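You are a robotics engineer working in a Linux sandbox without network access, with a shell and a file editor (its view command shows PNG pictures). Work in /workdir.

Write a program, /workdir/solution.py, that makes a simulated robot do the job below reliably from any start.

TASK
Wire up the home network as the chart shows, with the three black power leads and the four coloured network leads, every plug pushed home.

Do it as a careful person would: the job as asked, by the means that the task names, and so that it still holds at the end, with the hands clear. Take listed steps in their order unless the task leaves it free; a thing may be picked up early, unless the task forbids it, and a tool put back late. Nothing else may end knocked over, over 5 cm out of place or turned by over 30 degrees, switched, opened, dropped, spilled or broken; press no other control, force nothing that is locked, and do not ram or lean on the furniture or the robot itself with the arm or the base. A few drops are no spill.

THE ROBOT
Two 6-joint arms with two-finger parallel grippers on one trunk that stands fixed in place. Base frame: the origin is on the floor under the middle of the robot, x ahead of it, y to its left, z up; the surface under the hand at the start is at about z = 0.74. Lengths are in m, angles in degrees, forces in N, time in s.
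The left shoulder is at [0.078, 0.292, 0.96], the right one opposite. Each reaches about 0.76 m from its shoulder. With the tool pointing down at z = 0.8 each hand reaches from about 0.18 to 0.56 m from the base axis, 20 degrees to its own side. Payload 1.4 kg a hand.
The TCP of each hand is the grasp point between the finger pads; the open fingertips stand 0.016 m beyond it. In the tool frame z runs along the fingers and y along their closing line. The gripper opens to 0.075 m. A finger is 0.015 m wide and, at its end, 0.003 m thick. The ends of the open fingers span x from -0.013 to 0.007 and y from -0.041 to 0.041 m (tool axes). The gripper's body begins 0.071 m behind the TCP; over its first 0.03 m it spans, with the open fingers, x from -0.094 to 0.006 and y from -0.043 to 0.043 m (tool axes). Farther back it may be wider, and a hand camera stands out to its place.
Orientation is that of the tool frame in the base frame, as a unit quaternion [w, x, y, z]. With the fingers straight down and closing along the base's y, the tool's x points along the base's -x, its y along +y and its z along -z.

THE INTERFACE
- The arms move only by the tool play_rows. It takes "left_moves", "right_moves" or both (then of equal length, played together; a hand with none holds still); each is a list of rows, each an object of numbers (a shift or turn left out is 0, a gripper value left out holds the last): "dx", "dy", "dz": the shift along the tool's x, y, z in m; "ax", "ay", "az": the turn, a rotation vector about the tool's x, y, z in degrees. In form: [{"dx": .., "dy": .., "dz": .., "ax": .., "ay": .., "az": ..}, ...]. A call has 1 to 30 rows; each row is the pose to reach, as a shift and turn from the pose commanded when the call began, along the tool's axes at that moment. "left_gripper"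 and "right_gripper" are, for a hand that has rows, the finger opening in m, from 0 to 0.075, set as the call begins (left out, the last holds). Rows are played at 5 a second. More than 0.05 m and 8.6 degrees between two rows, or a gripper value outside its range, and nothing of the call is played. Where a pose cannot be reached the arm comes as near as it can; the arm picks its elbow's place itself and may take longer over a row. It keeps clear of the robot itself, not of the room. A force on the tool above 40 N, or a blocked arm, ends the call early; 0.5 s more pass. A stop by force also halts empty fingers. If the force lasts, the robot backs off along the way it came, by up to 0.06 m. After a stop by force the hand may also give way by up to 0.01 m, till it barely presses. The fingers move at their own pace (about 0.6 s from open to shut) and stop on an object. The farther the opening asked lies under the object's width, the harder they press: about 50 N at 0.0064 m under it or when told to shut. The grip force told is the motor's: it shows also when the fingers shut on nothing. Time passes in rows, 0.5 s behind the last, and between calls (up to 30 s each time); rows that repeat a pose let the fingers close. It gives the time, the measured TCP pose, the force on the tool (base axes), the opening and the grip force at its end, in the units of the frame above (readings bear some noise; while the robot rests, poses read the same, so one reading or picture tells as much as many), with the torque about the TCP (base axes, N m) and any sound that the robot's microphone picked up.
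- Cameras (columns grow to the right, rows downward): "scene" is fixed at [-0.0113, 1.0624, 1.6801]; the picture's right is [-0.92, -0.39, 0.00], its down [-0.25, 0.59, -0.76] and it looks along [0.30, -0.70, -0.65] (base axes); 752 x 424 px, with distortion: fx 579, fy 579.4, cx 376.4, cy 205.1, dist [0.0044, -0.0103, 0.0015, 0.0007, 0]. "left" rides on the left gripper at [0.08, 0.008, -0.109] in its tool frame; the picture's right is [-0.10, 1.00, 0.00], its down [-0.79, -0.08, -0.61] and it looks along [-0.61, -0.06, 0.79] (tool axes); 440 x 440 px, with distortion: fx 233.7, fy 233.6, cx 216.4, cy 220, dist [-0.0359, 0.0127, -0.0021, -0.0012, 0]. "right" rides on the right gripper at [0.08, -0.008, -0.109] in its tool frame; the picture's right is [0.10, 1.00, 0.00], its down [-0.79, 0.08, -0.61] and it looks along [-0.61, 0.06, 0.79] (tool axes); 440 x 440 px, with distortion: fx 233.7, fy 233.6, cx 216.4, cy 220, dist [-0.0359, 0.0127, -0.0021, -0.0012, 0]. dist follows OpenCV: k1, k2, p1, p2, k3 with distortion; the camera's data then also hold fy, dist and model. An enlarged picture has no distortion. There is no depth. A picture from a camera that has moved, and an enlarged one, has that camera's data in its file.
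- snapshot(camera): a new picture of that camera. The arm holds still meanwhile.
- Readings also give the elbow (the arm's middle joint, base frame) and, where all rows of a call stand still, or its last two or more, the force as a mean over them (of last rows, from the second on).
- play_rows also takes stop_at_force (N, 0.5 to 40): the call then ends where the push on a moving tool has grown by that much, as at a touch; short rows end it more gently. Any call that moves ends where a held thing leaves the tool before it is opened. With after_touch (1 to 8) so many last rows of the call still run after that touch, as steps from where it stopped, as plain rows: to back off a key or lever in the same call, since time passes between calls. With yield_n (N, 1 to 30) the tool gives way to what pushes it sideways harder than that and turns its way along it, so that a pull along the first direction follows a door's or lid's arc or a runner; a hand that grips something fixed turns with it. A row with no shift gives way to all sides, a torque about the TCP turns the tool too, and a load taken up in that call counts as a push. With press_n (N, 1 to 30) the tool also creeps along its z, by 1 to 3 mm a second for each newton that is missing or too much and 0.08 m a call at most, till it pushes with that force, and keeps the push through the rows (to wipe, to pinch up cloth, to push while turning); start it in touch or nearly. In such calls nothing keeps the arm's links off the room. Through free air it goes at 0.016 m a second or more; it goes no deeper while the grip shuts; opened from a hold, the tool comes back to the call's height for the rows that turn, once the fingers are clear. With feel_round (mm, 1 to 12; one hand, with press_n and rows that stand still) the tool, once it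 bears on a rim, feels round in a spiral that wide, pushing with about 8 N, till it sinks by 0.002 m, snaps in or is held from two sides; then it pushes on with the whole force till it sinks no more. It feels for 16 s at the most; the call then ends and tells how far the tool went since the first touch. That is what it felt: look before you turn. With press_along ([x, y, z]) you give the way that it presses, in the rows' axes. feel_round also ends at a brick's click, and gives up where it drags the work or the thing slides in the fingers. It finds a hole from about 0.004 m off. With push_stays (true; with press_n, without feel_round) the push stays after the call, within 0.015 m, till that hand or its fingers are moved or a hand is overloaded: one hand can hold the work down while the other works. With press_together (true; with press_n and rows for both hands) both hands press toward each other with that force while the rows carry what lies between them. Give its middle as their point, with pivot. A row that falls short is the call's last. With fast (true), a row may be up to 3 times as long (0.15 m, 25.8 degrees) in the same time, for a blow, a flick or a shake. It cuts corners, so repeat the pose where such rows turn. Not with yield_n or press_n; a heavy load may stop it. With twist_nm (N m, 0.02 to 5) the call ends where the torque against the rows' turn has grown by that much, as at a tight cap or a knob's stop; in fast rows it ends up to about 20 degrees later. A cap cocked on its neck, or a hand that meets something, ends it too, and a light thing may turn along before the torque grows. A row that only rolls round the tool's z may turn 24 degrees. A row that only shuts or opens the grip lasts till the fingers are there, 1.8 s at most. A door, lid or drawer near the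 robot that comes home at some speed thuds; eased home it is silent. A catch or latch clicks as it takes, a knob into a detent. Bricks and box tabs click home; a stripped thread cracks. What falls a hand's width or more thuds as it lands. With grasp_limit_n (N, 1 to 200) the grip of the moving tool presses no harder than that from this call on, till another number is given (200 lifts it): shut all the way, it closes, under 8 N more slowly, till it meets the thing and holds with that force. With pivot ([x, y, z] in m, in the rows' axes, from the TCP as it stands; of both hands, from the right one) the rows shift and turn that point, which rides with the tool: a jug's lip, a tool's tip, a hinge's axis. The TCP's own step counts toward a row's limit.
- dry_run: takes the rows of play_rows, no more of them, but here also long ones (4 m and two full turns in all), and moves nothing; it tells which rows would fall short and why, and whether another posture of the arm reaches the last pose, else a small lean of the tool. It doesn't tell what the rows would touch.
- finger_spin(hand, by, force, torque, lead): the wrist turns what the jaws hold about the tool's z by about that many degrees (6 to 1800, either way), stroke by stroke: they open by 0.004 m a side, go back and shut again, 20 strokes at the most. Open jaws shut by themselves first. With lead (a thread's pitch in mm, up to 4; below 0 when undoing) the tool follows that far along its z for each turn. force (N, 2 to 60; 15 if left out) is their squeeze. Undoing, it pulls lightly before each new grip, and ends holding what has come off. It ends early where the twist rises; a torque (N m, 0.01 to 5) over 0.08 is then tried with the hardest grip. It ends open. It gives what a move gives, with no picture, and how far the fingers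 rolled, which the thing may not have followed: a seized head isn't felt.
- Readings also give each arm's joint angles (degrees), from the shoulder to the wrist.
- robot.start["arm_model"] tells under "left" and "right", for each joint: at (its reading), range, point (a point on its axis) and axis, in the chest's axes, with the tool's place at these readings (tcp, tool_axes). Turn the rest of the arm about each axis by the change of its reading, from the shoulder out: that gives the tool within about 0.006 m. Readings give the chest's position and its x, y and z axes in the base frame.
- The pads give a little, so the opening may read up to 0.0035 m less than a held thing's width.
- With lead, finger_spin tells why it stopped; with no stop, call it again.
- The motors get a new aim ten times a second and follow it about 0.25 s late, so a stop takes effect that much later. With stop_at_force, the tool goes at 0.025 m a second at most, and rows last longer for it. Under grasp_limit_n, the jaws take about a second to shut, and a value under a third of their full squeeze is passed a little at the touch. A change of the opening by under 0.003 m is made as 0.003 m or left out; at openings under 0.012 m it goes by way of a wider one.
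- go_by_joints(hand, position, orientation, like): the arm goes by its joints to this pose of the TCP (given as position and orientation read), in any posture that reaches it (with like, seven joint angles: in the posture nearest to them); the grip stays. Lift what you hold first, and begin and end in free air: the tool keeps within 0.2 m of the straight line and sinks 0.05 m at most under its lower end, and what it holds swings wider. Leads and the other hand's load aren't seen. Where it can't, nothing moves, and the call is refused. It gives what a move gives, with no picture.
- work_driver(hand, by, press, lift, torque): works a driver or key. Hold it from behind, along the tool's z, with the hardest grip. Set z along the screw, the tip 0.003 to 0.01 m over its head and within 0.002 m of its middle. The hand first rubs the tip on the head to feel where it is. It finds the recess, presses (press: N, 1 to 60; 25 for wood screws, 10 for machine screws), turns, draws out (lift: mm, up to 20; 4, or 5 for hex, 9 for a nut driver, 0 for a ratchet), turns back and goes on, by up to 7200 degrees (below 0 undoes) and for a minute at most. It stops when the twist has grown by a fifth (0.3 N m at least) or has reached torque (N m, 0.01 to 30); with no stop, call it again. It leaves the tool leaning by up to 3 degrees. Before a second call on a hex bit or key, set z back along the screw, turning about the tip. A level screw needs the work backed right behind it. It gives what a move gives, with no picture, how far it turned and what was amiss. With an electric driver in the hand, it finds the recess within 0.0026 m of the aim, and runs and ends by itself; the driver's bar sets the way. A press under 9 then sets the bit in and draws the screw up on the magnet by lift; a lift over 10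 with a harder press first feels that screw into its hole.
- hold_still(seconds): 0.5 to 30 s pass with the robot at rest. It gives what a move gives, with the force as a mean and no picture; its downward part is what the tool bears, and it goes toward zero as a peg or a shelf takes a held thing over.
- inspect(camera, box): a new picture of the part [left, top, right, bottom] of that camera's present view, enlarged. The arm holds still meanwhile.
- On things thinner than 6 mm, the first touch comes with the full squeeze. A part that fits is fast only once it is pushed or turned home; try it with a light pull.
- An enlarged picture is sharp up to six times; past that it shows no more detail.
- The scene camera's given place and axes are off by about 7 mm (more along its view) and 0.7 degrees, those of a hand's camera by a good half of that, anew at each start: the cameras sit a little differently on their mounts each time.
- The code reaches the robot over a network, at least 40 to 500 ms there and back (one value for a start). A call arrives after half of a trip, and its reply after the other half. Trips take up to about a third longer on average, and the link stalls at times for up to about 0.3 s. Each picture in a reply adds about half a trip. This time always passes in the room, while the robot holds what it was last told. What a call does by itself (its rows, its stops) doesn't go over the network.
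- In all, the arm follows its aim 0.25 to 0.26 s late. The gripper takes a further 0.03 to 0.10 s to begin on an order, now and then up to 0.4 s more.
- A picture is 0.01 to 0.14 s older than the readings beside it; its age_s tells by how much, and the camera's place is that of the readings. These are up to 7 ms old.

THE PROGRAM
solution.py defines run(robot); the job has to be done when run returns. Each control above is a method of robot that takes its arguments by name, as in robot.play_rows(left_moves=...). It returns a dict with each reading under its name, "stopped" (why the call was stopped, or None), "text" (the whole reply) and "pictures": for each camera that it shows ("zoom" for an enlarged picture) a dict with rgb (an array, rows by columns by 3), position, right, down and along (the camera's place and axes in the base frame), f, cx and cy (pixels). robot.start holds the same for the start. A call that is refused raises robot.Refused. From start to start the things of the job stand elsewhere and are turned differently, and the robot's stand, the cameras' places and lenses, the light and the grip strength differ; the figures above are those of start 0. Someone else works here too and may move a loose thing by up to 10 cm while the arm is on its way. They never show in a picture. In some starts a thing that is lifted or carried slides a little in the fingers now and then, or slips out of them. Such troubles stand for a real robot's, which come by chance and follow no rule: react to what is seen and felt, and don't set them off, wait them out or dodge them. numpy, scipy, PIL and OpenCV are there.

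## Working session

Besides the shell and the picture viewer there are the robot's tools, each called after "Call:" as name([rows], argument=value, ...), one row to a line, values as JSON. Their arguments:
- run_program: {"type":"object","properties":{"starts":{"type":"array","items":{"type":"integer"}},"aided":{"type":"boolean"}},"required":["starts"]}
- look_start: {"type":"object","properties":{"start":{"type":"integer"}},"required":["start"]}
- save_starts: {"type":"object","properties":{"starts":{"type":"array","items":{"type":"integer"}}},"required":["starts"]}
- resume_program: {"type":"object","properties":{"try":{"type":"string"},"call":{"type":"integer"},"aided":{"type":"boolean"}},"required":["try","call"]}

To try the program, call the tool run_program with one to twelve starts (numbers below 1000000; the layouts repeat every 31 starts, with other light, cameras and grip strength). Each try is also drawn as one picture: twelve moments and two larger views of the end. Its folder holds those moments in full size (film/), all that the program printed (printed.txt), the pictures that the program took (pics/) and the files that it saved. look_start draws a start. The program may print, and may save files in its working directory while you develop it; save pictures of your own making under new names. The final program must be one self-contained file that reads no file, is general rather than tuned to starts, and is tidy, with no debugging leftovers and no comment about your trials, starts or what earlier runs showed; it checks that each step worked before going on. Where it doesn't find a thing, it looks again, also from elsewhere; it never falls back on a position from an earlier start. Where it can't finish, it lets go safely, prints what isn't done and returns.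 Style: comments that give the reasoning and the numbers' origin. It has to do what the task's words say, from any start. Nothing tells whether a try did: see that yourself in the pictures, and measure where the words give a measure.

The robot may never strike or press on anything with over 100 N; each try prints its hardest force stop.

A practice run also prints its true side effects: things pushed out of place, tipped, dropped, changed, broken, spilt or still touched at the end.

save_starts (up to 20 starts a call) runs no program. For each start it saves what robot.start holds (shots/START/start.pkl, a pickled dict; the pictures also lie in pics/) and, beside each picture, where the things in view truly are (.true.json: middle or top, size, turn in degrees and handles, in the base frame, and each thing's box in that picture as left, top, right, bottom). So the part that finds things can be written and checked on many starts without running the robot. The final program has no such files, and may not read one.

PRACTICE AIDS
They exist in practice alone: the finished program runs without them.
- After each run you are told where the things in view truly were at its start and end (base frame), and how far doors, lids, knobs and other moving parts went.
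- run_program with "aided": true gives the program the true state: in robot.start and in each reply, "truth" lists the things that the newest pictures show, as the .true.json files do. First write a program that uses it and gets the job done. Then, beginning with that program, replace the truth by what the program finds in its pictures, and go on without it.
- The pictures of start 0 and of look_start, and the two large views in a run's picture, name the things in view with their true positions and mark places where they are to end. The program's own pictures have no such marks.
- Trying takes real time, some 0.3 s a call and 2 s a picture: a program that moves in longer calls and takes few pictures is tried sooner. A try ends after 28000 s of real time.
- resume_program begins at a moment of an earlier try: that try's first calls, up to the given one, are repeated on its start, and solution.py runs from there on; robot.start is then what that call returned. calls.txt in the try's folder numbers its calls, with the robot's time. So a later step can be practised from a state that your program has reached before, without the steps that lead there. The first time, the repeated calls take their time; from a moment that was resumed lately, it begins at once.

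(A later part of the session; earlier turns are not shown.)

```bash
cd /workdir/dev; cat s.py c.py
```

```text
from k import *
from itertools import combinations

TABLE_EDGE = -0.262
COLOURS = ("red", "yellow", "green", "blue", "black")
CABLE_LENGTH, CABLE_STEP = 0.312, 0.006
BOOT_END = np.array([-35.2 * MM, 0, 0])

def ramp(value, low, high):
    return np.clip((value - low) / (high - low), 0, 1)

def norm(v):
    return np.linalg.norm(v, axis=-1)

def box_corners(x0, x1, y0, y1, z0, z1):
    return np.array([(x, y, z) for x in (x0, x1) for y in (y0, y1) for z in (z0, z1)], float)

class Light(Picture):  #DEV
    def __init__(self, p): self.__dict__.update(p.__getstate__())  #DEV
    def sees(self, pixels): return sample(self.free, pixels) > 0  #DEV
    def __setstate__(self, state): self.__dict__.update(state)  #DEV
    def full(self):  #DEV
        p = Picture.__new__(Picture); p.__setstate__(dict(self.__dict__)); return p  #DEV
CHROMA = {"red": 0.9, "yellow": 1.0, "green": 0.52, "blue": 0.7}

class View:
    """A picture with its camera's place in the rack's frame, sorted into the leads' colours."""

    def __init__(self, picture):
        self.camera = picture.camera
        self.picture = Light(picture)  #DEV
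        camera = self.camera
        height, width = picture.free.shape
        K = np.array([[picture.focal[0], 0, picture.centre[0]], [0, picture.focal[1], picture.centre[1]], [0, 0, 1]])
        self.matrix = (K @ inverse(camera)[:3]).astype(np.float32)
        grid = np.dstack([*np.meshgrid(np.arange(width), np.arange(height)), np.ones((height, width))]) @ np.linalg.inv(K).T
        source = picture.project(grid)
        log, free = sample(picture.log, source), picture.sees(source)
        free[[0, -1]] = free[:, [0, -1]] = False
        rays = grid @ camera[:3, :3].T
        ground = camera[:3, 3] - rays * (camera[2, 3] / np.minimum(rays[..., 2:], -0.05))
        def covered(corners):
            mask = np.zeros((height, width), np.uint8)
            cv2.fillConvexPoly(mask, cv2.convexHull(np.clip(self.pixels(corners), -5000, 5000).round().astype(np.int32)), 1)
            return mask > 0
        board = covered(box_corners(BOARD_X - MM, 0.1, -BOARD_Y, BOARD_Y, -MM, BOARD_Z + MM))
        dark = {name: covered(box_corners(-MM, 0.1, (DEVICES[name][1] - 11) * MM, (DEVICES[name][0] + 11) * MM, BOARD_Z - MM, TOP_Z + MM))
                for name in ("router", "switch")}
        table = free & (ground[..., 0] > TABLE_EDGE) & (ground[..., 0] < 0) & (np.abs(ground[..., 1]) < 0.45)
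        light = log.mean(2)
        chroma = log - light[..., None]
        chroma = chroma - (np.median(chroma[table], 0) if table.any() else 0)
        strength = norm(chroma)
        shares = {}
        for colour in COLOURS[:4]:
            along = chroma @ unit(HUES[colour] - HUES[colour].mean())
            behind = 0.42 * (board if colour == "yellow" else dark["switch"] if colour == "blue" else 0)
            shares[colour] = ramp((along - behind) / CHROMA[colour], 0.15, 0.52) * ramp(along / (strength + 1e-6), 0.8, 0.92)
        coloured = np.max(list(shares.values()), 0)
        size = 2 * int(0.012 * picture.focal[0] / max(camera[2, 3], 0.15)) + 1
        ambient = cv2.morphologyEx(light, cv2.MORPH_CLOSE, cv2.getStructuringElement(cv2.MORPH_ELLIPSE, (size, size)))
        shares["black"] = ramp(ambient - light, 0.15, 0.5) * ramp(strength, 0.3, 0.15)
        shade = ramp(np.percentile(light[table], 70) - light, 0.35, 0.7) if table.any() else 0
        trust = free * ramp(np.abs(ground[..., 1] - camera[1, 3]), 0.3, 0.15)
        self.maps, self.ground_y = {}, ground[..., 1].astype(np.float16)
        for colour, share in shares.items():
            hidden = np.clip(np.maximum(coloured, shares["black"] * 0.7) - share, 0, 1)
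            weight = trust * (1 - 0.85 * hidden)
            if colour == "black":
                weight = weight * (ground[..., 0] > TABLE_EDGE + 3 * MM) * ~(dark["router"] | dark["switch"] | board) * (1 - 0.65 * shade * (1 - share))
            self.maps[colour] = (255 * np.dstack([share * weight, weight])).astype(np.uint8)

    def forget(self, low, high):
        self.gone = getattr(self, "gone", []) + [(low, high)]  #DEV
        for values in self.maps.values():
            values[(self.ground_y > low) & (self.ground_y < high)] = 0

    def __getstate__(self): return (self.picture, getattr(self, "gone", []))  #DEV
    def __setstate__(self, state): self.__init__(state[0].full() if isinstance(state[0], Light) else state[0]); [self.forget(*g) for g in state[1]]  #DEV

    def pixels(self, points):
        seen = np.asarray(points, np.float32) @ self.matrix[:, :3].T + self.matrix[:, 3]
        return seen[..., :2] / np.maximum(seen[..., 2:], 0.01)

def vote(samples):
    """From -1 (bare in the views that see a point) to 1 (of that colour in all of them).
    One view alone says nothing about depth, so the strongest yes counts only in part."""
    yes, weight = np.moveaxis(np.sum(samples, 0, dtype=np.float32), -1, 0) / 255
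    strongest = np.max([values[..., 0] for values in samples], 0) * np.float32(0.7 / 255)
    return (2 * yes - weight - strongest) / (weight - strongest + 0.35)

def evidence(views, colour, points):
    return vote([sample(view.maps[colour], view.pixels(points)) for view in views])

def nearest_views(views, point, count):
    return sorted(views, key=lambda view: abs(view.camera[1, 3] - point[1]))[:count]

def heading(yaw, pitch):
    return np.stack([np.cos(yaw) * np.cos(pitch), np.sin(yaw) * np.cos(pitch), np.sin(pitch)], -1)

def plug_pose(middle, yaw, pitch=0.0, roll=0.0):
    rotation = Rotation.from_euler("ZYX", [yaw, -pitch, roll]).as_matrix()
    return pose(rotation, middle - rotation @ PLUG_MIDDLE)

def plug_angles(plug):
    yaw, pitch, roll = Rotation.from_matrix(plug[:3, :3]).as_euler("ZYX")
    return yaw, -pitch, roll

# Spots along and across a plug's outline, from the body's middle, and whether they are of its colour.
TEMPLATE = np.array([(x, y, 1) for x in (8.5, 4, 0, -4, -8.5) for y in (-4.2, 0, 4.2)] + [(x, 0, 1) for x in (-14, -18, -22, -26, -30)]
                    + [(x, y, -1) for x in (8, 0, -8) for y in (-10.5, 10.5)] + [(x, y, -1) for x in (-21, -28) for y in (-6.5, 6.5)]
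                    + [(x, y, -1) for x in (19, 23) for y in (-5.5, 5.5)] + [(28, 0, -1), (32, 0, -1)])

def plug_likeness(views, colour, states):
    """States hold the body's middle, yaw and pitch."""
    axis = heading(states[:, 3], states[:, 4])
    samples = []
    for view in views:
        across = unit(np.cross(axis, states[:, :3] - view.camera[:3, 3]))
        points = states[:, None, :3] + MM * (TEMPLATE[:, :1] * axis[:, None] + TEMPLATE[:, 1:2] * across[:, None])
        samples.append(sample(view.maps[colour], view.pixels(points)))
    value = vote(samples)
    return np.where(TEMPLATE[:, 2] > 0, value, -0.7 * value).mean(1)

def find_plugs(views, colour, count, y_range=(-0.55, 0.55)):
    """Likely loose plugs of that colour, the best first, as (likeness, pose)."""
    x, y, z = np.arange(-0.3, 0.0, 0.003), np.arange(*y_range, 0.003), MM * np.array([6, 11, 17, 24, 32, 41, 51])
    grid = np.stack(np.meshgrid(x, y, z, indexing="ij"), -1).astype(np.float32)
    volume = cv2.GaussianBlur(evidence(views, colour, grid), (0, 0), 1.1) - 2 * z.astype(np.float32)
    top, level = volume.max(2), volume.argmax(2)
    peaks = np.argwhere((top == cv2.dilate(top, np.ones((5, 5)))) & (top > 0))
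    rng, found = np.random.default_rng(0), []
    for i, j in sorted(peaks, key=lambda at: -top[tuple(at)])[:3 * count]:
        middle = grid[i, j, level[i, j]].astype(float)
        near = nearest_views(views, middle, 5)
        states = np.c_[np.tile(middle, (720, 1)), np.linspace(-np.pi, np.pi, 720), np.zeros(720)]
        for spread in (1, 0.7, 0.5, 0.3, 0.15):
            states += spread * rng.normal(size=states.shape) * [3 * MM, 3 * MM, 3 * MM, 0.12, 0.15] * (np.arange(len(states)) % 10 > 0)[:, None]
            states[:, 2] = np.maximum(states[:, 2], 6 * MM + 12 * MM * np.abs(states[:, 4]))
            score = plug_likeness(near, colour, states) - 2 * (states[:, 2] - 6 * MM) - 0.05 * np.abs(states[:, 4])
            # Both ways round are kept: the cable decides later which end is the nose.
            order = np.argsort(-score)
            same = np.cos(states[order, 3] - states[order[0], 3]) > 0
            best = [order[same][:10], order[~same][:10]]
            leaders = [(score[side[0]], states[side[0]]) for side in best if len(side)]
            states = np.repeat(states[np.concatenate(best)], 20, 0)
        found += leaders
    plugs = []
    for score, state in sorted(found, key=lambda f: -f[0]):
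        plug = plug_pose(state[:3], state[3], state[4])
        if score > 0.25 and not any(same_body(plug, other) and plug[:3, 0] @ other[:3, 0] > 0 for _, other in plugs):
            plugs.append((score, plug))
    return plugs[:count]

def same_body(a, b):
    spine = np.outer([-24, -18, -12, -6, 0], [MM, 0, 0])
    return norm(apply(a, spine)[:, None] - apply(b, spine)).min() < 6.5 * MM

def rest_cost(points):
    """A cable likes to lie on the table, and can't be inside the rack."""
    return 2 * np.abs(points[..., 2] - 2 * MM) + (points[..., 2] / 0.13) ** 2 + 2 * ((points[..., 0] > 0.004) & (points[..., 2] < TOP_Z) & (np.abs(points[..., 1]) < BOARD_Y))

STRAIN = 2.0

def follow(views, colour, plug):
    """Beam search along the cable from a plug: the best few courses of each length, as (score, points)."""
    width = 200
    yaw, pitch, _ = plug_angles(plug)
    bends = np.radians([(a, b) for a in (0, -4, 4, -9, 9, -16, 16, -26, 26) for b in (0, -7, 7, -16, 16)])
    strain = (bends ** 2).sum(1) * STRAIN
    courses, angles, score = apply(plug, BOOT_END + [[CABLE_STEP, 0, 0], [0, 0, 0]])[None], np.array([[yaw + np.pi, -pitch]]), np.zeros(1)
    found = [(0.0, courses[0])]
    for count in range(1, 37):
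        parent = np.repeat(np.arange(len(courses)), len(bends))
        angles = (angles[:, None] + bends).reshape(-1, 2)
        at = courses[parent, -1] + CABLE_STEP * heading(*angles.T)
        grounded = (at[:, 2] < 2 * MM) & (at[:, 0] > TABLE_EDGE)
        at[grounded, 2], angles[grounded, 1] = 2 * MM, 0
        score = score[parent] + evidence(nearest_views(views, at[0], 6), colour, at) - np.tile(strain, len(score)) - rest_cost(at)
        order = np.argsort(-score)[:10 * width]
        def distinct(size, count):
            cells = np.round(np.c_[at[order] / size, angles[order] / size * 0.015]).astype(int) @ 409 ** np.arange(5)
            return order[np.sort(np.unique(cells, return_index=True)[1])[:count]]
        if count % 2 == 0:
            found += [(score[i], np.vstack([courses[parent[i]], at[i]])) for i in distinct(0.012, 4)]
        keep = distinct(0.004, width)
        courses, angles, score = np.concatenate([courses[parent[keep]], at[keep, None]], 1), angles[keep], score[keep]
    return found

def join(views, colour, first, second):
    """The best whole cable from the courses that leave two plugs, with a smooth bridge of the length that is left between them."""
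    def ends(found):
        return (np.array([s for s, _ in found]), np.array([c[-1] for _, c in found]), unit(np.array([c[-1] - c[-2] for _, c in found])),
                np.array([len(c) - 2 for _, c in found]) * CABLE_STEP)
    (s0, p0, d0, l0), (s1, p1, d1, l1) = ends(first), ends(second)
    left = CABLE_LENGTH - l0[:, None] - l1
    i, j = np.nonzero((left > 0.02) & (norm(p0[:, None] - p1) < left + 0.012))
    if not len(i):
        return -1.0, None
    best = np.argsort(-(s0[i] + s1[j] + 0.4 * left[i, j] / CABLE_STEP))[:1500]
    i, j = i[best], j[best]
    left, t = left[i, j], np.linspace(0, 1, 17)[:, None]
    chord = p0[i, None] + (3 * t ** 2 - 2 * t ** 3) * (p1[j] - p0[i])[:, None]
    bulge = t * (1 - t) ** 2 * d0[i, None] + t ** 2 * (1 - t) * d1[j, None]
    size = left.copy()
    for _ in range(5):
        bridge = chord + size[:, None, None] * bulge
        size = np.clip(size + 1.5 * (left - norm(np.diff(bridge, axis=1)).sum(1)), 0.9 * left, 2.2 * left)
    bridge[..., 2] = np.where(bridge[..., 0] > TABLE_EDGE, np.maximum(bridge[..., 2], 2 * MM), bridge[..., 2])
    links = np.diff(bridge, axis=1)
    steps = norm(links) / CABLE_STEP
    bends = norm(np.diff(np.concatenate([d0[i, None], unit(links), -d1[j, None]], 1), axis=1))
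    middles = bridge[:, 1:] - links / 2
    score = (s0[i] + s1[j] + ((evidence(views, colour, middles) - rest_cost(middles)) * steps).sum(1)
             - STRAIN * (bends ** 2).sum(1) / steps.mean(1) - ((steps.sum(1) * CABLE_STEP - left) / 0.008) ** 2)
    k = score.argmax()
    course = np.vstack([first[i[k]][1][1:-1], bridge[k], second[j[k]][1][-2:0:-1]])
    run = np.r_[0, np.cumsum(norm(np.diff(course, axis=0)))]
    return score[k] * CABLE_STEP / CABLE_LENGTH, np.column_stack([np.interp(np.linspace(0, run[-1], 105), run, axis) for axis in course.T])

def find_leads(views, colour, count, plugs, seated):
    """The likeliest count leads between the plugs (likeness, pose), as (score, index, index, course). The first few plugs are seated,
    each of another lead. Also the margin over the best choice that gives one of these another partner."""
    courses = [follow(views, colour, plug) for _, plug in plugs]
    leads = []
    for a, b in combinations(range(len(plugs)), 2):
        if b >= seated and not same_body(plugs[a][1], plugs[b][1]):
            score, course = join(nearest_views(views, (plugs[a][1][:3, 3] + plugs[b][1][:3, 3]) / 2, 7), colour, courses[a], courses[b])
            if course is not None:
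                leads.append((score + (plugs[a][0] + plugs[b][0]) / 2, a, b, course))
    choices = []
    for choice in combinations(sorted(leads, key=lambda lead: -lead[0])[:30], count):
        ends = [end for lead in choice for end in lead[1:3]]
        if (len(set(ends)) == len(ends) and set(ends) >= set(range(seated))
                and not any(same_body(plugs[a][1], plugs[b][1]) for a, b in combinations(ends, 2))):
            choices.append((sum(lead[0] for lead in choice), sorted(choice, key=lambda lead: lead[1])))
    if not choices:
        return [], 0
    top, best = max(choices, key=lambda choice: choice[0])
    rivals = [score for score, choice in choices if not all(same_body(plugs[a[2]][1], plugs[b[2]][1]) for a, b in zip(best[:seated], choice))]
    return best, top - max(rivals, default=0)
from s import *

LINKS = [("red", "modem LAN", "router WAN"), ("yellow", "router LAN2", "switch 1"), ("blue", "switch 2", "wall LOFT"),
         ("green", "switch 3", "wall STUDY"), ("black", "modem 9V", "backup 9V"), ("black", "router 12V", "backup 12V"),
         ("black", "backup 5V", "switch 5V")]

def port_pose(name):
    return pose(position=[0, PORTS[name], PORT_Z])

def in_mouth(plug):
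    """Whether a plug that isn't home still hangs in a port."""
    return plug[0, 3] > -0.014 and abs(plug[2, 3] - PORT_Z) < 0.006

def lying(plug):
    """A plug as it was seen from above, with its covariance; one that is that low and level lies on the table."""
    yaw, pitch, roll = plug_angles(plug)
    if plug[2, 3] < 9 * MM and abs(pitch) < 0.15:
        plug = plug_pose(np.r_[apply(plug, PLUG_MIDDLE)[:2], (6.5 + 3 * abs(np.sin(2 * roll))) * MM], yaw, 0, roll)
    return plug, doubt(5, 4, 6, 3, 3, 1.2 + 0.1 * abs(plug[2, 3] / MM - 6) + 3 * abs(pitch))

def graspable(plug, colour):
    """The frame in which to grasp a plug. The pads square a plug that is rolled by a few degrees, but jam on its corners beyond that.
    A power plug goes in at any roll, so it may be held by its corners."""
    yaw, pitch, roll = plug_angles(plug)
    roll = 0 if colour == "black" else np.sign(roll) * np.clip(abs(roll) - 0.1, 0, 0.7)
    return plug_pose(apply(plug, PLUG_MIDDLE), yaw, pitch, roll)

def nose_length(colour):
    return 9 * MM if colour == "black" else 13 * MM

# A spot of an obstacle is a row: point, radius, direction, and how bad it is to meet it.
def plug_spots(plug):
    x, radius = MM * np.array([[-33, -30, -27, -24, -21, -18, -15, -12, -9, -6, -3, 0, 3, 6, 9], [3, 4, 4, 5, 7, 7, 7, 7, 7, 7, 7, 6, 5, 5, 4]])
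    return np.c_[apply(plug, np.outer(x, [1, 0, 0])), radius, np.tile(plug[:3, 0], (len(x), 1)), np.ones(len(x))]

def cable_spots(course, anchored):
    """Close to a plug that is home a cable has no slack: pressing on it there pulls the plug out."""
    run = np.linspace(0, CABLE_LENGTH, len(course))
    firmness = 1 + anchored[0] * (0.06 / (run + 0.015)) ** 2 + anchored[1] * (0.06 / (run[::-1] + 0.015)) ** 2
    return np.c_[course, np.full(len(course), 2.3 * MM), unit(np.gradient(course, axis=0)), firmness]

class Lead:
    """Two plugs' poses, the ports that they are in (None if loose), and the cable's course from the first to the second."""

    def __init__(self, colour, plugs, ports, course):
        self.colour, self.plugs, self.ports, self.course = colour, list(plugs), list(ports), course

    def spots(self, end=0):
        """From the nose of the plug at that end to the other's, about 3 mm apart."""
        cable = cable_spots(self.course, [port is not None for port in self.ports])
        return np.vstack([plug_spots(self.plugs[0])[::-1], cable, plug_spots(self.plugs[1])])[::-1 if end else 1]

    def side(self, end):
        """1 if the cable bends to the right from the plug at that end, else -1. The plugs' places don't tell: they may lie crossed."""
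        run = np.diff(self.course, axis=0)
        yaw = np.unwrap(np.arctan2(run[:, 1], run[:, 0]))
        return 1 if (yaw[-1] > yaw[0]) == (end == 0) else -1

    def span(self):
        y = self.spots()[:, 1]
        return y.min(), y.max()

HAND_Z = np.r_[FINGER_Z, MM * np.array([-55, -71, -88, -92, -160])]
HAND_FRONT = np.r_[FINGER_FRONT, MM * np.array([-80, -94, -94, -94, -94])]
HAND_BACK = np.r_[FINGER_BACK, MM * np.array([7, 7, 7, 100, 100])]
HAND_OUT = np.r_[FINGER_OUT, MM * np.array([25, 31, 33, 33, 40])]

def intrusion(tool, gap, spots):
    """How far, sideways, each spot (point and radius) lies inside the hand, the room between the fingers included."""
    (x, y, z), radius = apply(inverse(tool), spots[:, :3]).T, spots[:, 3]
    front, back, out = (np.interp(-z, -HAND_Z, values) for values in (HAND_FRONT, HAND_BACK, HAND_OUT))
    within = np.minimum(np.minimum(x - front, back - x), HAND_Z[0] - z) + np.minimum(radius, 3 * MM)
    return ramp(within, -MM, MM) * np.maximum(gap / 2 + PAD + out + radius - np.abs(y), 0)

def rack_spots(ports):
    section = MM * np.array([(6, 8), (6, 17), (6, 26), (0, 35), (0, 45), (0, 55), (0, 63), (1, 70), (15, 70), (35, 70), (60, 70)]
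                            + [(115, z) for z in range(80, 300, 20)])
    spots = [(x, y, z, 2 * MM) for x, z in section for y in np.arange(-BOARD_Y, BOARD_Y, 0.008)]
    return np.vstack([spots] + [plug_spots(port_pose(name))[:12, :4] for name in ports])

def above_table(tool):
    """The tool, raised if need be till the fingertips just clear the table."""
    tips = apply(tool, [(x, y, FINGER_Z[0]) for x in (-5.2 * MM, 6 * MM) for y in (-0.01, 0.01)])
    return shifted(tool, z=max(0, 0.3 * MM - tips[:, 2].min()) * (tips[:, 0].max() > TABLE_EDGE - 0.012))

def hold(lean, back):
    """The tool in the frame of a plug that it holds so far back from the body's front, with the fingertips 5 mm under its axis."""
    tips = FINGER_Z[0] * np.cos(np.radians(lean)) + 6 * MM * abs(np.sin(np.radians(lean)))
    return tool_pose([-back, 0, tips - 5 * MM], 0, lean)

class Grasp:
    """The hand comes down, that far open, at a slide's distance along the plug or cable, and slides to the tool's pose."""

    def __init__(self, frame, holding, gap, slide, price):
        self.holding, self.gap, self.slide, self.price = holding, gap, slide, price
        self.tool = above_table(frame @ holding)
        self.entry = shifted(self.tool, *(slide * unit(frame[:2, 0])))

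    def cost(self, hard, soft):
        """A cable under the fingers as they come down is trapped; one met while sliding is pushed away unless it lies lengthwise.
        A cable straight across both fingers costs about 2."""
        if any(intrusion(tool, self.gap, hard).any() for tool in (self.entry, self.tool)):
            return np.inf
        down, there = intrusion(self.entry, self.gap, soft), intrusion(self.tool, self.gap, soft)
        lengthwise = 0.08 + (1 - (soft[:, 4:7] @ self.tool[:3, 1]) ** 2) ** 3
        # The wide parts higher up only brush a cable aside.
        weight = soft[:, 7] * (0.15 + 0.85 * ramp(apply(inverse(self.tool), soft[:, :3])[:, 2], -0.05, -0.015))
        return self.price + ((down + np.maximum(there - down, 0) * lengthwise) * weight).sum() / 0.05

def plug_grasps(plug):
    """The grasps with which a plug can be pushed home."""
    return [Grasp(plug, hold(lean, back * MM), gap * MM, slide * MM, price + (28 - gap) * 0.02 + abs(slide) * 0.008)
            for lean, back, price in ((35, 20, 0), (27, 23, 0.25)) for gap in (28, 22) for slide in (0, -12, 12, -22, 22)]

def pinch(lean, reverse):
    """The tool in the frame of a bit of cable that it takes between the very fingertips, which end 5 mm under it."""
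    tool = hold(lean, 0)
    return pose(turn([0, 0, np.pi * reverse])) @ shifted(tool, -FINGER_Z[0] * np.sin(np.radians(lean)))

def squared(held):
    """A plug's pose in the tool's frame, rolled till its sides face the pads."""
    across = unit(np.cross(np.cross(held[:3, 0], [0, 1, 0]), held[:3, 0]))
    return pose(np.c_[held[:3, 0], across, np.cross(held[:3, 0], across)], held[:3, 3])

def near(spots, point, radius):
    return spots[norm(spots[:, :2] - point[:2]) < radius]

def arc(left, right):
    """The course that a cable is expected to take between two ports: a parabola of the cable's length that sags by 0.3 of its depth."""
    t = np.linspace(0, 1, 105)[:, None]
    a, b = (apply(port_pose(name), BOOT_END) for name in (left, right))
    depth = 0.45 * np.sqrt(CABLE_LENGTH ** 2 - norm(a - b) ** 2)
    return a + (3 * t ** 2 - 2 * t ** 3) * (b - a) - 4 * t * (1 - t) * depth * np.array([1, 0, 0.3])
```

```bash
cd /workdir/dev; sed -n 1,300p j.py
```

```text
from c import *
from functools import lru_cache
from itertools import product

STEPS = 40
STATIONS = np.linspace(-0.44, 0.44, 12)
AIMS = MM * np.array([(0, 0), (0, 0), (0, 1.5), (0, -1.5)])

class Job:
    def __init__(self, robot):
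        self.robot, self.belief = robot, Belief()
        self.arms = [Arm(robot, side, self.belief) for side in SIDES]
        self.out = None
        self.views, self.sweeps, self.leads, self.upright = {}, 0, [], {"black"}
        self.failures, self.ghosts, self.shifts, self.setbacks = [], [], 0, 0

    def note(self, *words): pass  #DEV
    def show(self, *things): pass  #DEV

    def filled(self):
        return [port for lead in self.leads for port in lead.ports if port]

    def rack_edges(self):
        return sum((port_edges(name) for name in PORTS if name not in self.filled()), frame_edges())

    def in_base(self, *arguments):
        return inverse(self.belief.rack()) @ tool_pose(*arguments)

    def park(self, arm):
        target = self.in_base([0.27, 0.43 * arm.sign, 0.98])
        try:
            arm.travel(target)
        except Trouble:
            self.note("SWING")  #DEV
            arm.swing(target)

    def use(self, arm):
        """Only one arm at a time works over the table."""
        if self.out not in (None, arm):
            self.park(self.out)
        self.out = arm
        return arm

    def calibrate(self, arm):
        """Learns where the rack stands and how this arm and its camera err: from afar, from its own fingers, then along the rack."""
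        sign = arm.sign
        for x, y, z, lean in ((0.33, 0.18, 0.91, 48), (0.33, 0.1, 0.93, 45), (0.33, 0.26, 0.97, 25)):
            self.use(arm).go(self.in_base([x, y * sign, z], 0, lean), grip=0.075)
            if arm.find_rack(rough=25):
                break
        else:
            return False
        arm.go(tool_pose([-0.17, 0.33 * sign, 0.11]))
        fingers = 0
        for gap in (0.075, 0.045, 0.02):
            arm.grip(gap)
            fingers += arm.see_fingers()
        stops = ((-0.13, 0.11, 0, 40), (-0.09, 0.08, -20, 35), (-0.10, 0.10, 20, 20), (-0.07, 0.07, 0, 35), (-0.10, 0.07, 0, 35))
        views = 0
        for y, (x, z, yaw, lean) in zip(np.linspace(0.25 * sign, -self.belief.x[1], 5), stops):
            arm.go(tool_pose([x, y, z + 0.03 * (views == 0)], yaw * sign, lean))
            views += arm.find_rack()
        self.note("calibrated", fingers, views, np.round(self.belief.x[:4], 3))  #DEV
        return fingers >= 2 and views >= 4

    def begin(self):
        for _ in range(3):
            for arm in self.arms:
                self.park(arm)
            self.out = None
            if all(self.calibrate(arm) for arm in self.arms):
                return
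            self.belief.reset()
        raise Trouble("the rack wasn't found")

    def forget(self, low, high):
        """Things between these two places along the rack may have moved."""
        self.views = {k: view for k, view in self.views.items() if not low - 0.03 < STATIONS[k] < high + 0.03}
        for view in self.views.values():
            view.forget(low, high)

    def forget_all(self):
        """Anything may have moved; the next survey looks from other places, too."""
        self.views, self.sweeps = {}, self.sweeps + 1

    def place_camera(self, targets):
        """Takes a hand to the first of these poses that one reaches on its own side of the table, and looks at the rack from there."""
        for target in targets:
            for arm in sorted(self.arms, key=lambda arm: arm is not self.out):
                if arm.sign * (target[1, 3] + self.belief.x[1]) > -0.07 and arm.reaches(target):
                    self.use(arm).travel(target, grip=0.075)
                    arm.see_rack([arm.snapshot()], self.rack_edges())
                    return arm
        return None

    def survey(self):
        """Takes the missing views of the table, from two heights in turn, so that cables in all directions are seen in stereo."""
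        missing = [k for k in range(len(STATIONS)) if k not in self.views]
        while missing:
            k = min(missing, key=lambda k: abs(STATIONS[k] - self.out.tool()[1, 3]) + 0.3 * (missing[0] < k < missing[-1]))
            missing.remove(k)
            y = STATIONS[k]
            targets = [tool_pose([-0.22, y, 0.21], 0, 5), tool_pose([-0.22, y, 0.2], 0, 10)] * ((k + self.sweeps) % 2) + [tool_pose([-0.12, y, 0.17], 0, 22)]
            arm = self.place_camera(targets)
            if arm:
                arm.wide.camera = arm.camera()  #DEV
                self.views[k] = View(arm.wide)

    def misses(self, plug):
        return sum(same_body(plug, ghost) for ghost in self.ghosts)

    def find(self):
        """Finds all leads anew in the views; the plugs that are home are known. Tells whether all were found beyond doubt."""
        views, leads, sure = list(self.views.values()), [], True
        seated = [port_pose(name) for name in self.filled()]
        for colour in COLOURS:
            known = [lead for lead in self.leads if lead.colour == colour]
            for lead in known:
                if all(lead.ports):
                    course = join(views, colour, *(follow(views, colour, plug) for plug in lead.plugs))[1]
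                    leads.append(Lead(colour, lead.plugs, lead.ports, lead.course if course is None else course))
            known = [lead for lead in known if not all(lead.ports)]
            count = sum(link[0] == colour for link in LINKS) - sum(lead.colour == colour for lead in leads)
            if count:
                ports = [port for lead in known for port in lead.ports if port]
                plugs = [(1.0, port_pose(port)) for port in ports]
                plugs += [(0.8, plug) for lead in known for plug, port in zip(lead.plugs, lead.ports) if not port and in_mouth(plug)]
                plugs += [(score - 0.3 * max(self.misses(plug) - 1, 0), plug)
                          for score, plug in find_plugs(views, colour, 12 if colour == "black" else 6) if not any(same_body(plug, other) for other in seated)]
                found, margin = find_leads(views, colour, count, plugs, len(ports))
                if not found or ports and margin < 0.3 or min(f[0] for f in found) < 1.0: self.note("find", colour, [round(f[0], 2) for f in found], round(margin, 2))  #DEV
                ports += [None] * len(plugs)
                leads += [Lead(colour, (plugs[a][1], plugs[b][1]), (ports[a], ports[b]), course) for _, a, b, course in found] or known
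                sure &= margin > 0.1 and min(lead[0] for lead in found) > 0.6
        self.leads = leads
        self.show("survey")  #DEV
        return sure

    def obstacles(self, lead, end, first, last):
        """All leads' spots but a stretch of one lead, counted from one of its ends."""
        return np.vstack([np.delete(lead.spots(end), slice(max(first, 0), last), 0)] + [other.spots() for other in self.leads if other is not lead])

    def carriers(self, grasp, port, arms=None):
        """The arms that can both take a plug so and push it into the port, the nearer one first."""
        arms = arms or sorted(self.arms, key=lambda arm: -arm.sign * (PORTS[port] + grasp.tool[1, 3] + 2 * self.belief.x[1]))
        return (arm for arm in arms if arm.reaches(grasp.tool, shifted(grasp.entry, z=0.09), shifted(port_pose(port), 0.01) @ grasp.holding))

    def best_grasp(self, lead, end, port, arms=None):
        """The least obstructed grasp of a plug by an arm that can also take it to the port, as (cost, arm, grasp)."""
        plug = graspable(lead.plugs[end], lead.colour)
        hard, soft = near(rack_spots(self.filled()), plug[:3, 3], 0.2), near(self.obstacles(lead, end, 0, 37), plug[:3, 3], 0.12)
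        for cost, grasp in sorted(((grasp.cost(hard, soft), grasp) for grasp in plug_grasps(plug)), key=lambda option: option[0]):
            for arm in self.carriers(grasp, port, arms) if cost < np.inf else ():
                return cost + self.penalty(grasp), arm, grasp
        return np.inf, None, None

    def penalty(self, grasp):
        """What has failed before at the same place is tried again only if nothing else offers."""
        return 0.5 * sum(norm(grasp.tool[:2, 3] - place[:2]) < 0.012 for place in self.failures)

    def crowding(self, plug, hard, soft):
        """How hard it would be to grasp a plug laid there; it may come to lie some way off, so it wants room all round."""
        grasp, around = Grasp(plug, hold(35, 0.02), 0.028, 0, 0), near(soft, plug[:3, 3], 0.1)
        room = norm(plug_spots(plug)[:, None, :2] - around[:, :2]).min(0) - around[:, 3]
        return grasp.cost(near(hard, plug[:3, 3], 0.15), around) + 0.06 * ramp(room, 0.024, 0.008).sum() + self.penalty(grasp)

    def free_places(self, lead, end, port, hard, soft, beside=0):
        """Where a plug could be laid, to be taken to the port from there: the best first, as (cost, plug)."""
        anchor, middle = apply(lead.plugs[1 - end], BOOT_END), apply(lead.plugs[end], PLUG_MIDDLE)
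        places = []
        along = anchor[1] + beside * np.arange(0.03, 0.12, 0.02) if beside else np.clip(middle[1], -0.35, 0.35) + np.arange(-0.16, 0.17, 0.02)
        for x, y, yaw in product(np.arange(-0.17, -0.04, 0.02), along, (-0.45, 0, 0.45)):
            plug = plug_pose(np.array([x, y, 6 * MM]), yaw)
            run = apply(plug, BOOT_END)[:2] - anchor[:2]
            if norm(run) < 0.25 or not any(lead.ports):
                bend = norm(plug[:2, 0] - unit(run + [0.2, 0]))
                places.append((self.crowding(plug, hard, soft) + 0.5 * bend ** 2 + 1.5 * abs(y - PORTS[port]) + 1.5 * norm(plug[:2, 3] - middle[:2]), plug))
        return [(cost, plug) for cost, plug in sorted(places, key=lambda place: place[0])[:60]
                if any(self.carriers(Grasp(plug, hold(35, 0.02), 0.028, 0, 0), port))]

    def pinches(self, lead, end, indices, ideal, hard):
        """The ways to take the cable at these of its spots, the best first, as (cost, index, frame, grasp, arm)."""
        spots, found = lead.spots(end), []
        for index in indices:
            along = unit(spots[index - 3, :3] - spots[index + 3, :3])
            frame = pose(turn([0, 0, np.arctan2(along[1], along[0])]), spots[index, :3] - [0, 0, 3 * MM])
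            around = near(self.obstacles(lead, end, index - 18, index + 18), frame[:3, 3], 0.12)
            for lean, reverse in product((0, 14), (False, True)):
                grasp = Grasp(frame, pinch(lean, reverse), 0.018, 0, 0.012 * abs(index - ideal) + 0.01 * lean + 2 * along[2] ** 2)
                found.append((grasp.cost(near(hard, frame[:3, 3], 0.2), around) + self.penalty(grasp), index, frame, grasp))
        for cost, index, frame, grasp in sorted(found, key=lambda option: option[0]):
            for arm in self.arms:
                if arm.reaches(shifted(grasp.tool, z=0.09), grasp.tool):
                    yield cost, index, frame, grasp, arm

    def best_shift(self, lead, end, port, beside):
        """The best way to take a plug by its cable to a place where it can be grasped, as (cost, arm, pinch, poses to pass)."""
        hard, soft = rack_spots(self.filled()), self.obstacles(lead, end, 0, -45 if any(lead.ports) else None)
        anchor, places = apply(lead.plugs[1 - end], BOOT_END), self.free_places(lead, end, port, hard, soft, beside)
        best = (np.inf, None, None, None)
        for pinch_cost, index, frame, grasp, arm in self.pinches(lead, end, range(18, 66, 3), 18, hard):
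            for place_cost, plug in places:
                # Lifted, the stretch before the pinch straightens; the stretch behind it must still reach round to the other plug.
                spot = plug @ pose(position=[0.009 - 0.003 * index, 0, 0])
                if pinch_cost + place_cost >= best[0] or spot[0, 3] < TABLE_EDGE + 0.03:
                    continue
                if any(lead.ports) and norm(spot[:3, 3] - anchor) + 0.06 > CABLE_LENGTH - 0.003 * (index - 15):
                    continue
                down = Grasp(spot, grasp.holding, 0.014, 0, 0)
                cost = pinch_cost + place_cost + 0.3 * down.cost(near(hard, spot[:3, 3], 0.2), near(soft, spot[:3, 3], 0.12))
                back = shifted(grasp.tool, *(-0.015 * frame[:2, 0]), 0.012)
                path = [back, shifted(back, z=0.065 - frame[2, 3]), shifted(down.tool, *(0.015 * spot[:2, 0]), 0.075), shifted(down.tool, z=0.02), down.tool]
                if cost < best[0] and arm.reaches(*path):
                    best = (cost, arm, grasp, path)
        return best

    def best_flip(self, lead):
        """As best_shift, to turn a loose lead over. Hung from its middle, a lead takes its own flat U, 0.19 long with the plugs 0.054 apart;
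        turned round and drawn back onto the table, it lies the other way up."""
        hard, soft = rack_spots(self.filled()), self.obstacles(lead, 0, 0, None)
        middle = (lead.plugs[0][:3, 3] + lead.plugs[1][:3, 3]) / 2
        places = []
        for x, y, yaw in product((-0.07, -0.1, -0.13), np.clip(middle[1] + np.arange(-0.2, 0.21, 0.02), -0.38, 0.38), (-0.4, 0, 0.4)):
            place = pose(turn([0, 0, yaw]), [x, y, 6 * MM])
            crowding = sum(min(2, self.crowding(place @ pose(position=[0, side, 0]), hard, soft)) for side in (-0.027, 0.027))
            places.append((0.5 * crowding + 1.5 * abs(y - middle[1]) + 0.5 * abs(yaw) + 3 * abs(x + 0.08), place))
        best = (np.inf, None, None, None)
        for pinch_cost, _, frame, grasp, arm in self.pinches(lead, 0, range(58, 77, 3), 67, hard):
            towards = unit((middle - frame[:3, 3]) * [1, 1, 0])
            rise = [shifted(grasp.tool, z=0.02), shifted(grasp.tool, *(0.025 * towards[:2]), 0.1 - frame[2, 3])]
            for place_cost, place in sorted(places, key=lambda place: place[0])[:30]:
                if pinch_cost + place_cost >= best[0]:
                    break
                apex = place @ pose(turn([0, 0, -np.pi / 2 * np.sign(np.cross(towards, frame[:3, 0])[2])]), [-0.175, 0, 0])
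                down = above_table(apex @ grasp.holding)
                lay = [shifted(down, *(ahead * place[:2, 0]), z) for ahead, z in ((0.07, 0.12), (0.02, 0.05), (0, 0.005))]
                first, last = rise[1][:3, 3] + 0.04 * towards, down[:3, 3] + 0.14 * place[:3, 0]
                angle = plug_angles(inverse(frame) @ apex)[0]
                # So high up, the wrist reaches only with the tool leaning ahead.
                for whole, lean in product((angle, angle - 2 * np.pi * np.sign(angle)), (0.15, 0.35, 0.55)):
                    hang = [pose(turn([0, -lean, 0]) @ turn([0, 0, share * whole]) @ grasp.tool[:3, :3], np.r_[(first + share * (last - first))[:2], 0.21])
                            for share in (0, 0.33, 0.67, 1)]
                    if arm.reaches(*rise, *hang, *lay):
                        best = (pinch_cost + place_cost, arm, grasp, rise + hang + lay)
                        break
        return best

    def best_drag(self, lead):
        """As best_shift, to draw a whole loose lead to where its middle can be reached."""
        hard, soft = rack_spots(self.filled()), self.obstacles(lead, 0, 0, None)
        ahead = -0.06 - max(plug[0, 3] for plug in lead.plugs)
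        moves = sorted((sum(min(2, self.crowding(shifted(plug, ahead, y), hard, soft)) for plug in lead.plugs) + 5 * abs(y), y)
                       for y in np.arange(-0.12, 0.13, 0.03) if np.hypot(ahead, y) > 0.05)
        for pinch_cost, _, _, grasp, arm in self.pinches(lead, 0, range(19, 117, 6), 67, hard):
            for cost, y in moves:
                path = [shifted(grasp.tool, z=0.008), shifted(grasp.tool, ahead, y, 0.008), shifted(grasp.tool, ahead, y, 0.003)]
                if pinch_cost < np.inf and arm.reaches(*path):
                    return pinch_cost + cost, arm, grasp, path
        return np.inf, None, None, None

    def choose(self, preferred):
        """The next lead, the plug to begin with and its port: the first step of the cheapest order of all that is left."""
        filled, leads = self.filled(), [lead for lead in self.leads if not any(lead.ports)]
        if not leads:
            raise Trouble("a lead wasn't found")
        links = [link for link in LINKS if link[1] not in filled and link[2] not in filled]
        arcs = [cable_spots(arc(*link[1:]), (True, True)) for link in links]
        finished = np.vstack([np.zeros((0, 8))] + [lead.spots() for lead in self.leads if all(lead.ports)])
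        def hindrances(lead, plug):
            """How much the finished leads, each loose one and each link to come are in the way of a plug."""
            grasps = plug_grasps(plug)[:3]
            return np.array([min(2, min(grasp.cost(finished[:0], near(spots, plug[:3, 3], 0.12)) for grasp in grasps))
                             for spots in [finished] + [finished[:0] if other is lead else other.spots() for other in leads] + arcs])
        steps = []
        for i, lead in enumerate(leads):
            for end, (plug, other) in enumerate((lead.plugs, lead.plugs[::-1])):
                side = lead.side(end)
                first, stays = hindrances(lead, plug), hindrances(lead, other)
                for j, link in enumerate(links):
                    if link[0] == lead.colour:
                        # The second plug mostly stays and swings round, or is pushed to beside the first.
                        port = link[1] if side > 0 else link[2]
                        away = side * (PORTS[port] - other[1, 3]) - 0.054
                        follows = hindrances(lead, plug_pose(np.array([-0.045, PORTS[port] - side * (0.054 + 0.8 * max(away, -0.03)), 6 * MM]), 0))
                        swing = (max(away - 0.02, 0) / 0.13) ** 2 + (max(-away - 0.015, 0) / 0.04) ** 2
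                        now = min(self.best_grasp(lead, end, port)[0], 2.5)
                        steps.append((i, j, end, port, min(swing, 4), now, first, 0.6 * stays + 0.4 * follows))
        @lru_cache(None)
        def cheapest(done_leads, done_links):
            best = (0 if len(done_leads) == len(leads) else np.inf, None)
            present = np.r_[1, [i not in done_leads for i in range(len(leads))], [j in done_links for j in range(len(links))]]
            for i, j, end, port, swing, now, first, second in steps:
                if i not in done_leads and j not in done_links:
                    cost = swing + (0.8 * first @ present + 0.2 * now if done_leads else now + 9 * (leads[i] not in preferred)) + second @ present
                    cost += 0.95 * cheapest(done_leads | {i}, done_links | {j})[0]
                    best = min(best, (cost, (leads[i], end, port)), key=lambda option: option[0])
            return best
        return cheapest(frozenset(), frozenset())[1]

    def sight(self, arm, colour, plug, spread, reach, rolls):
```

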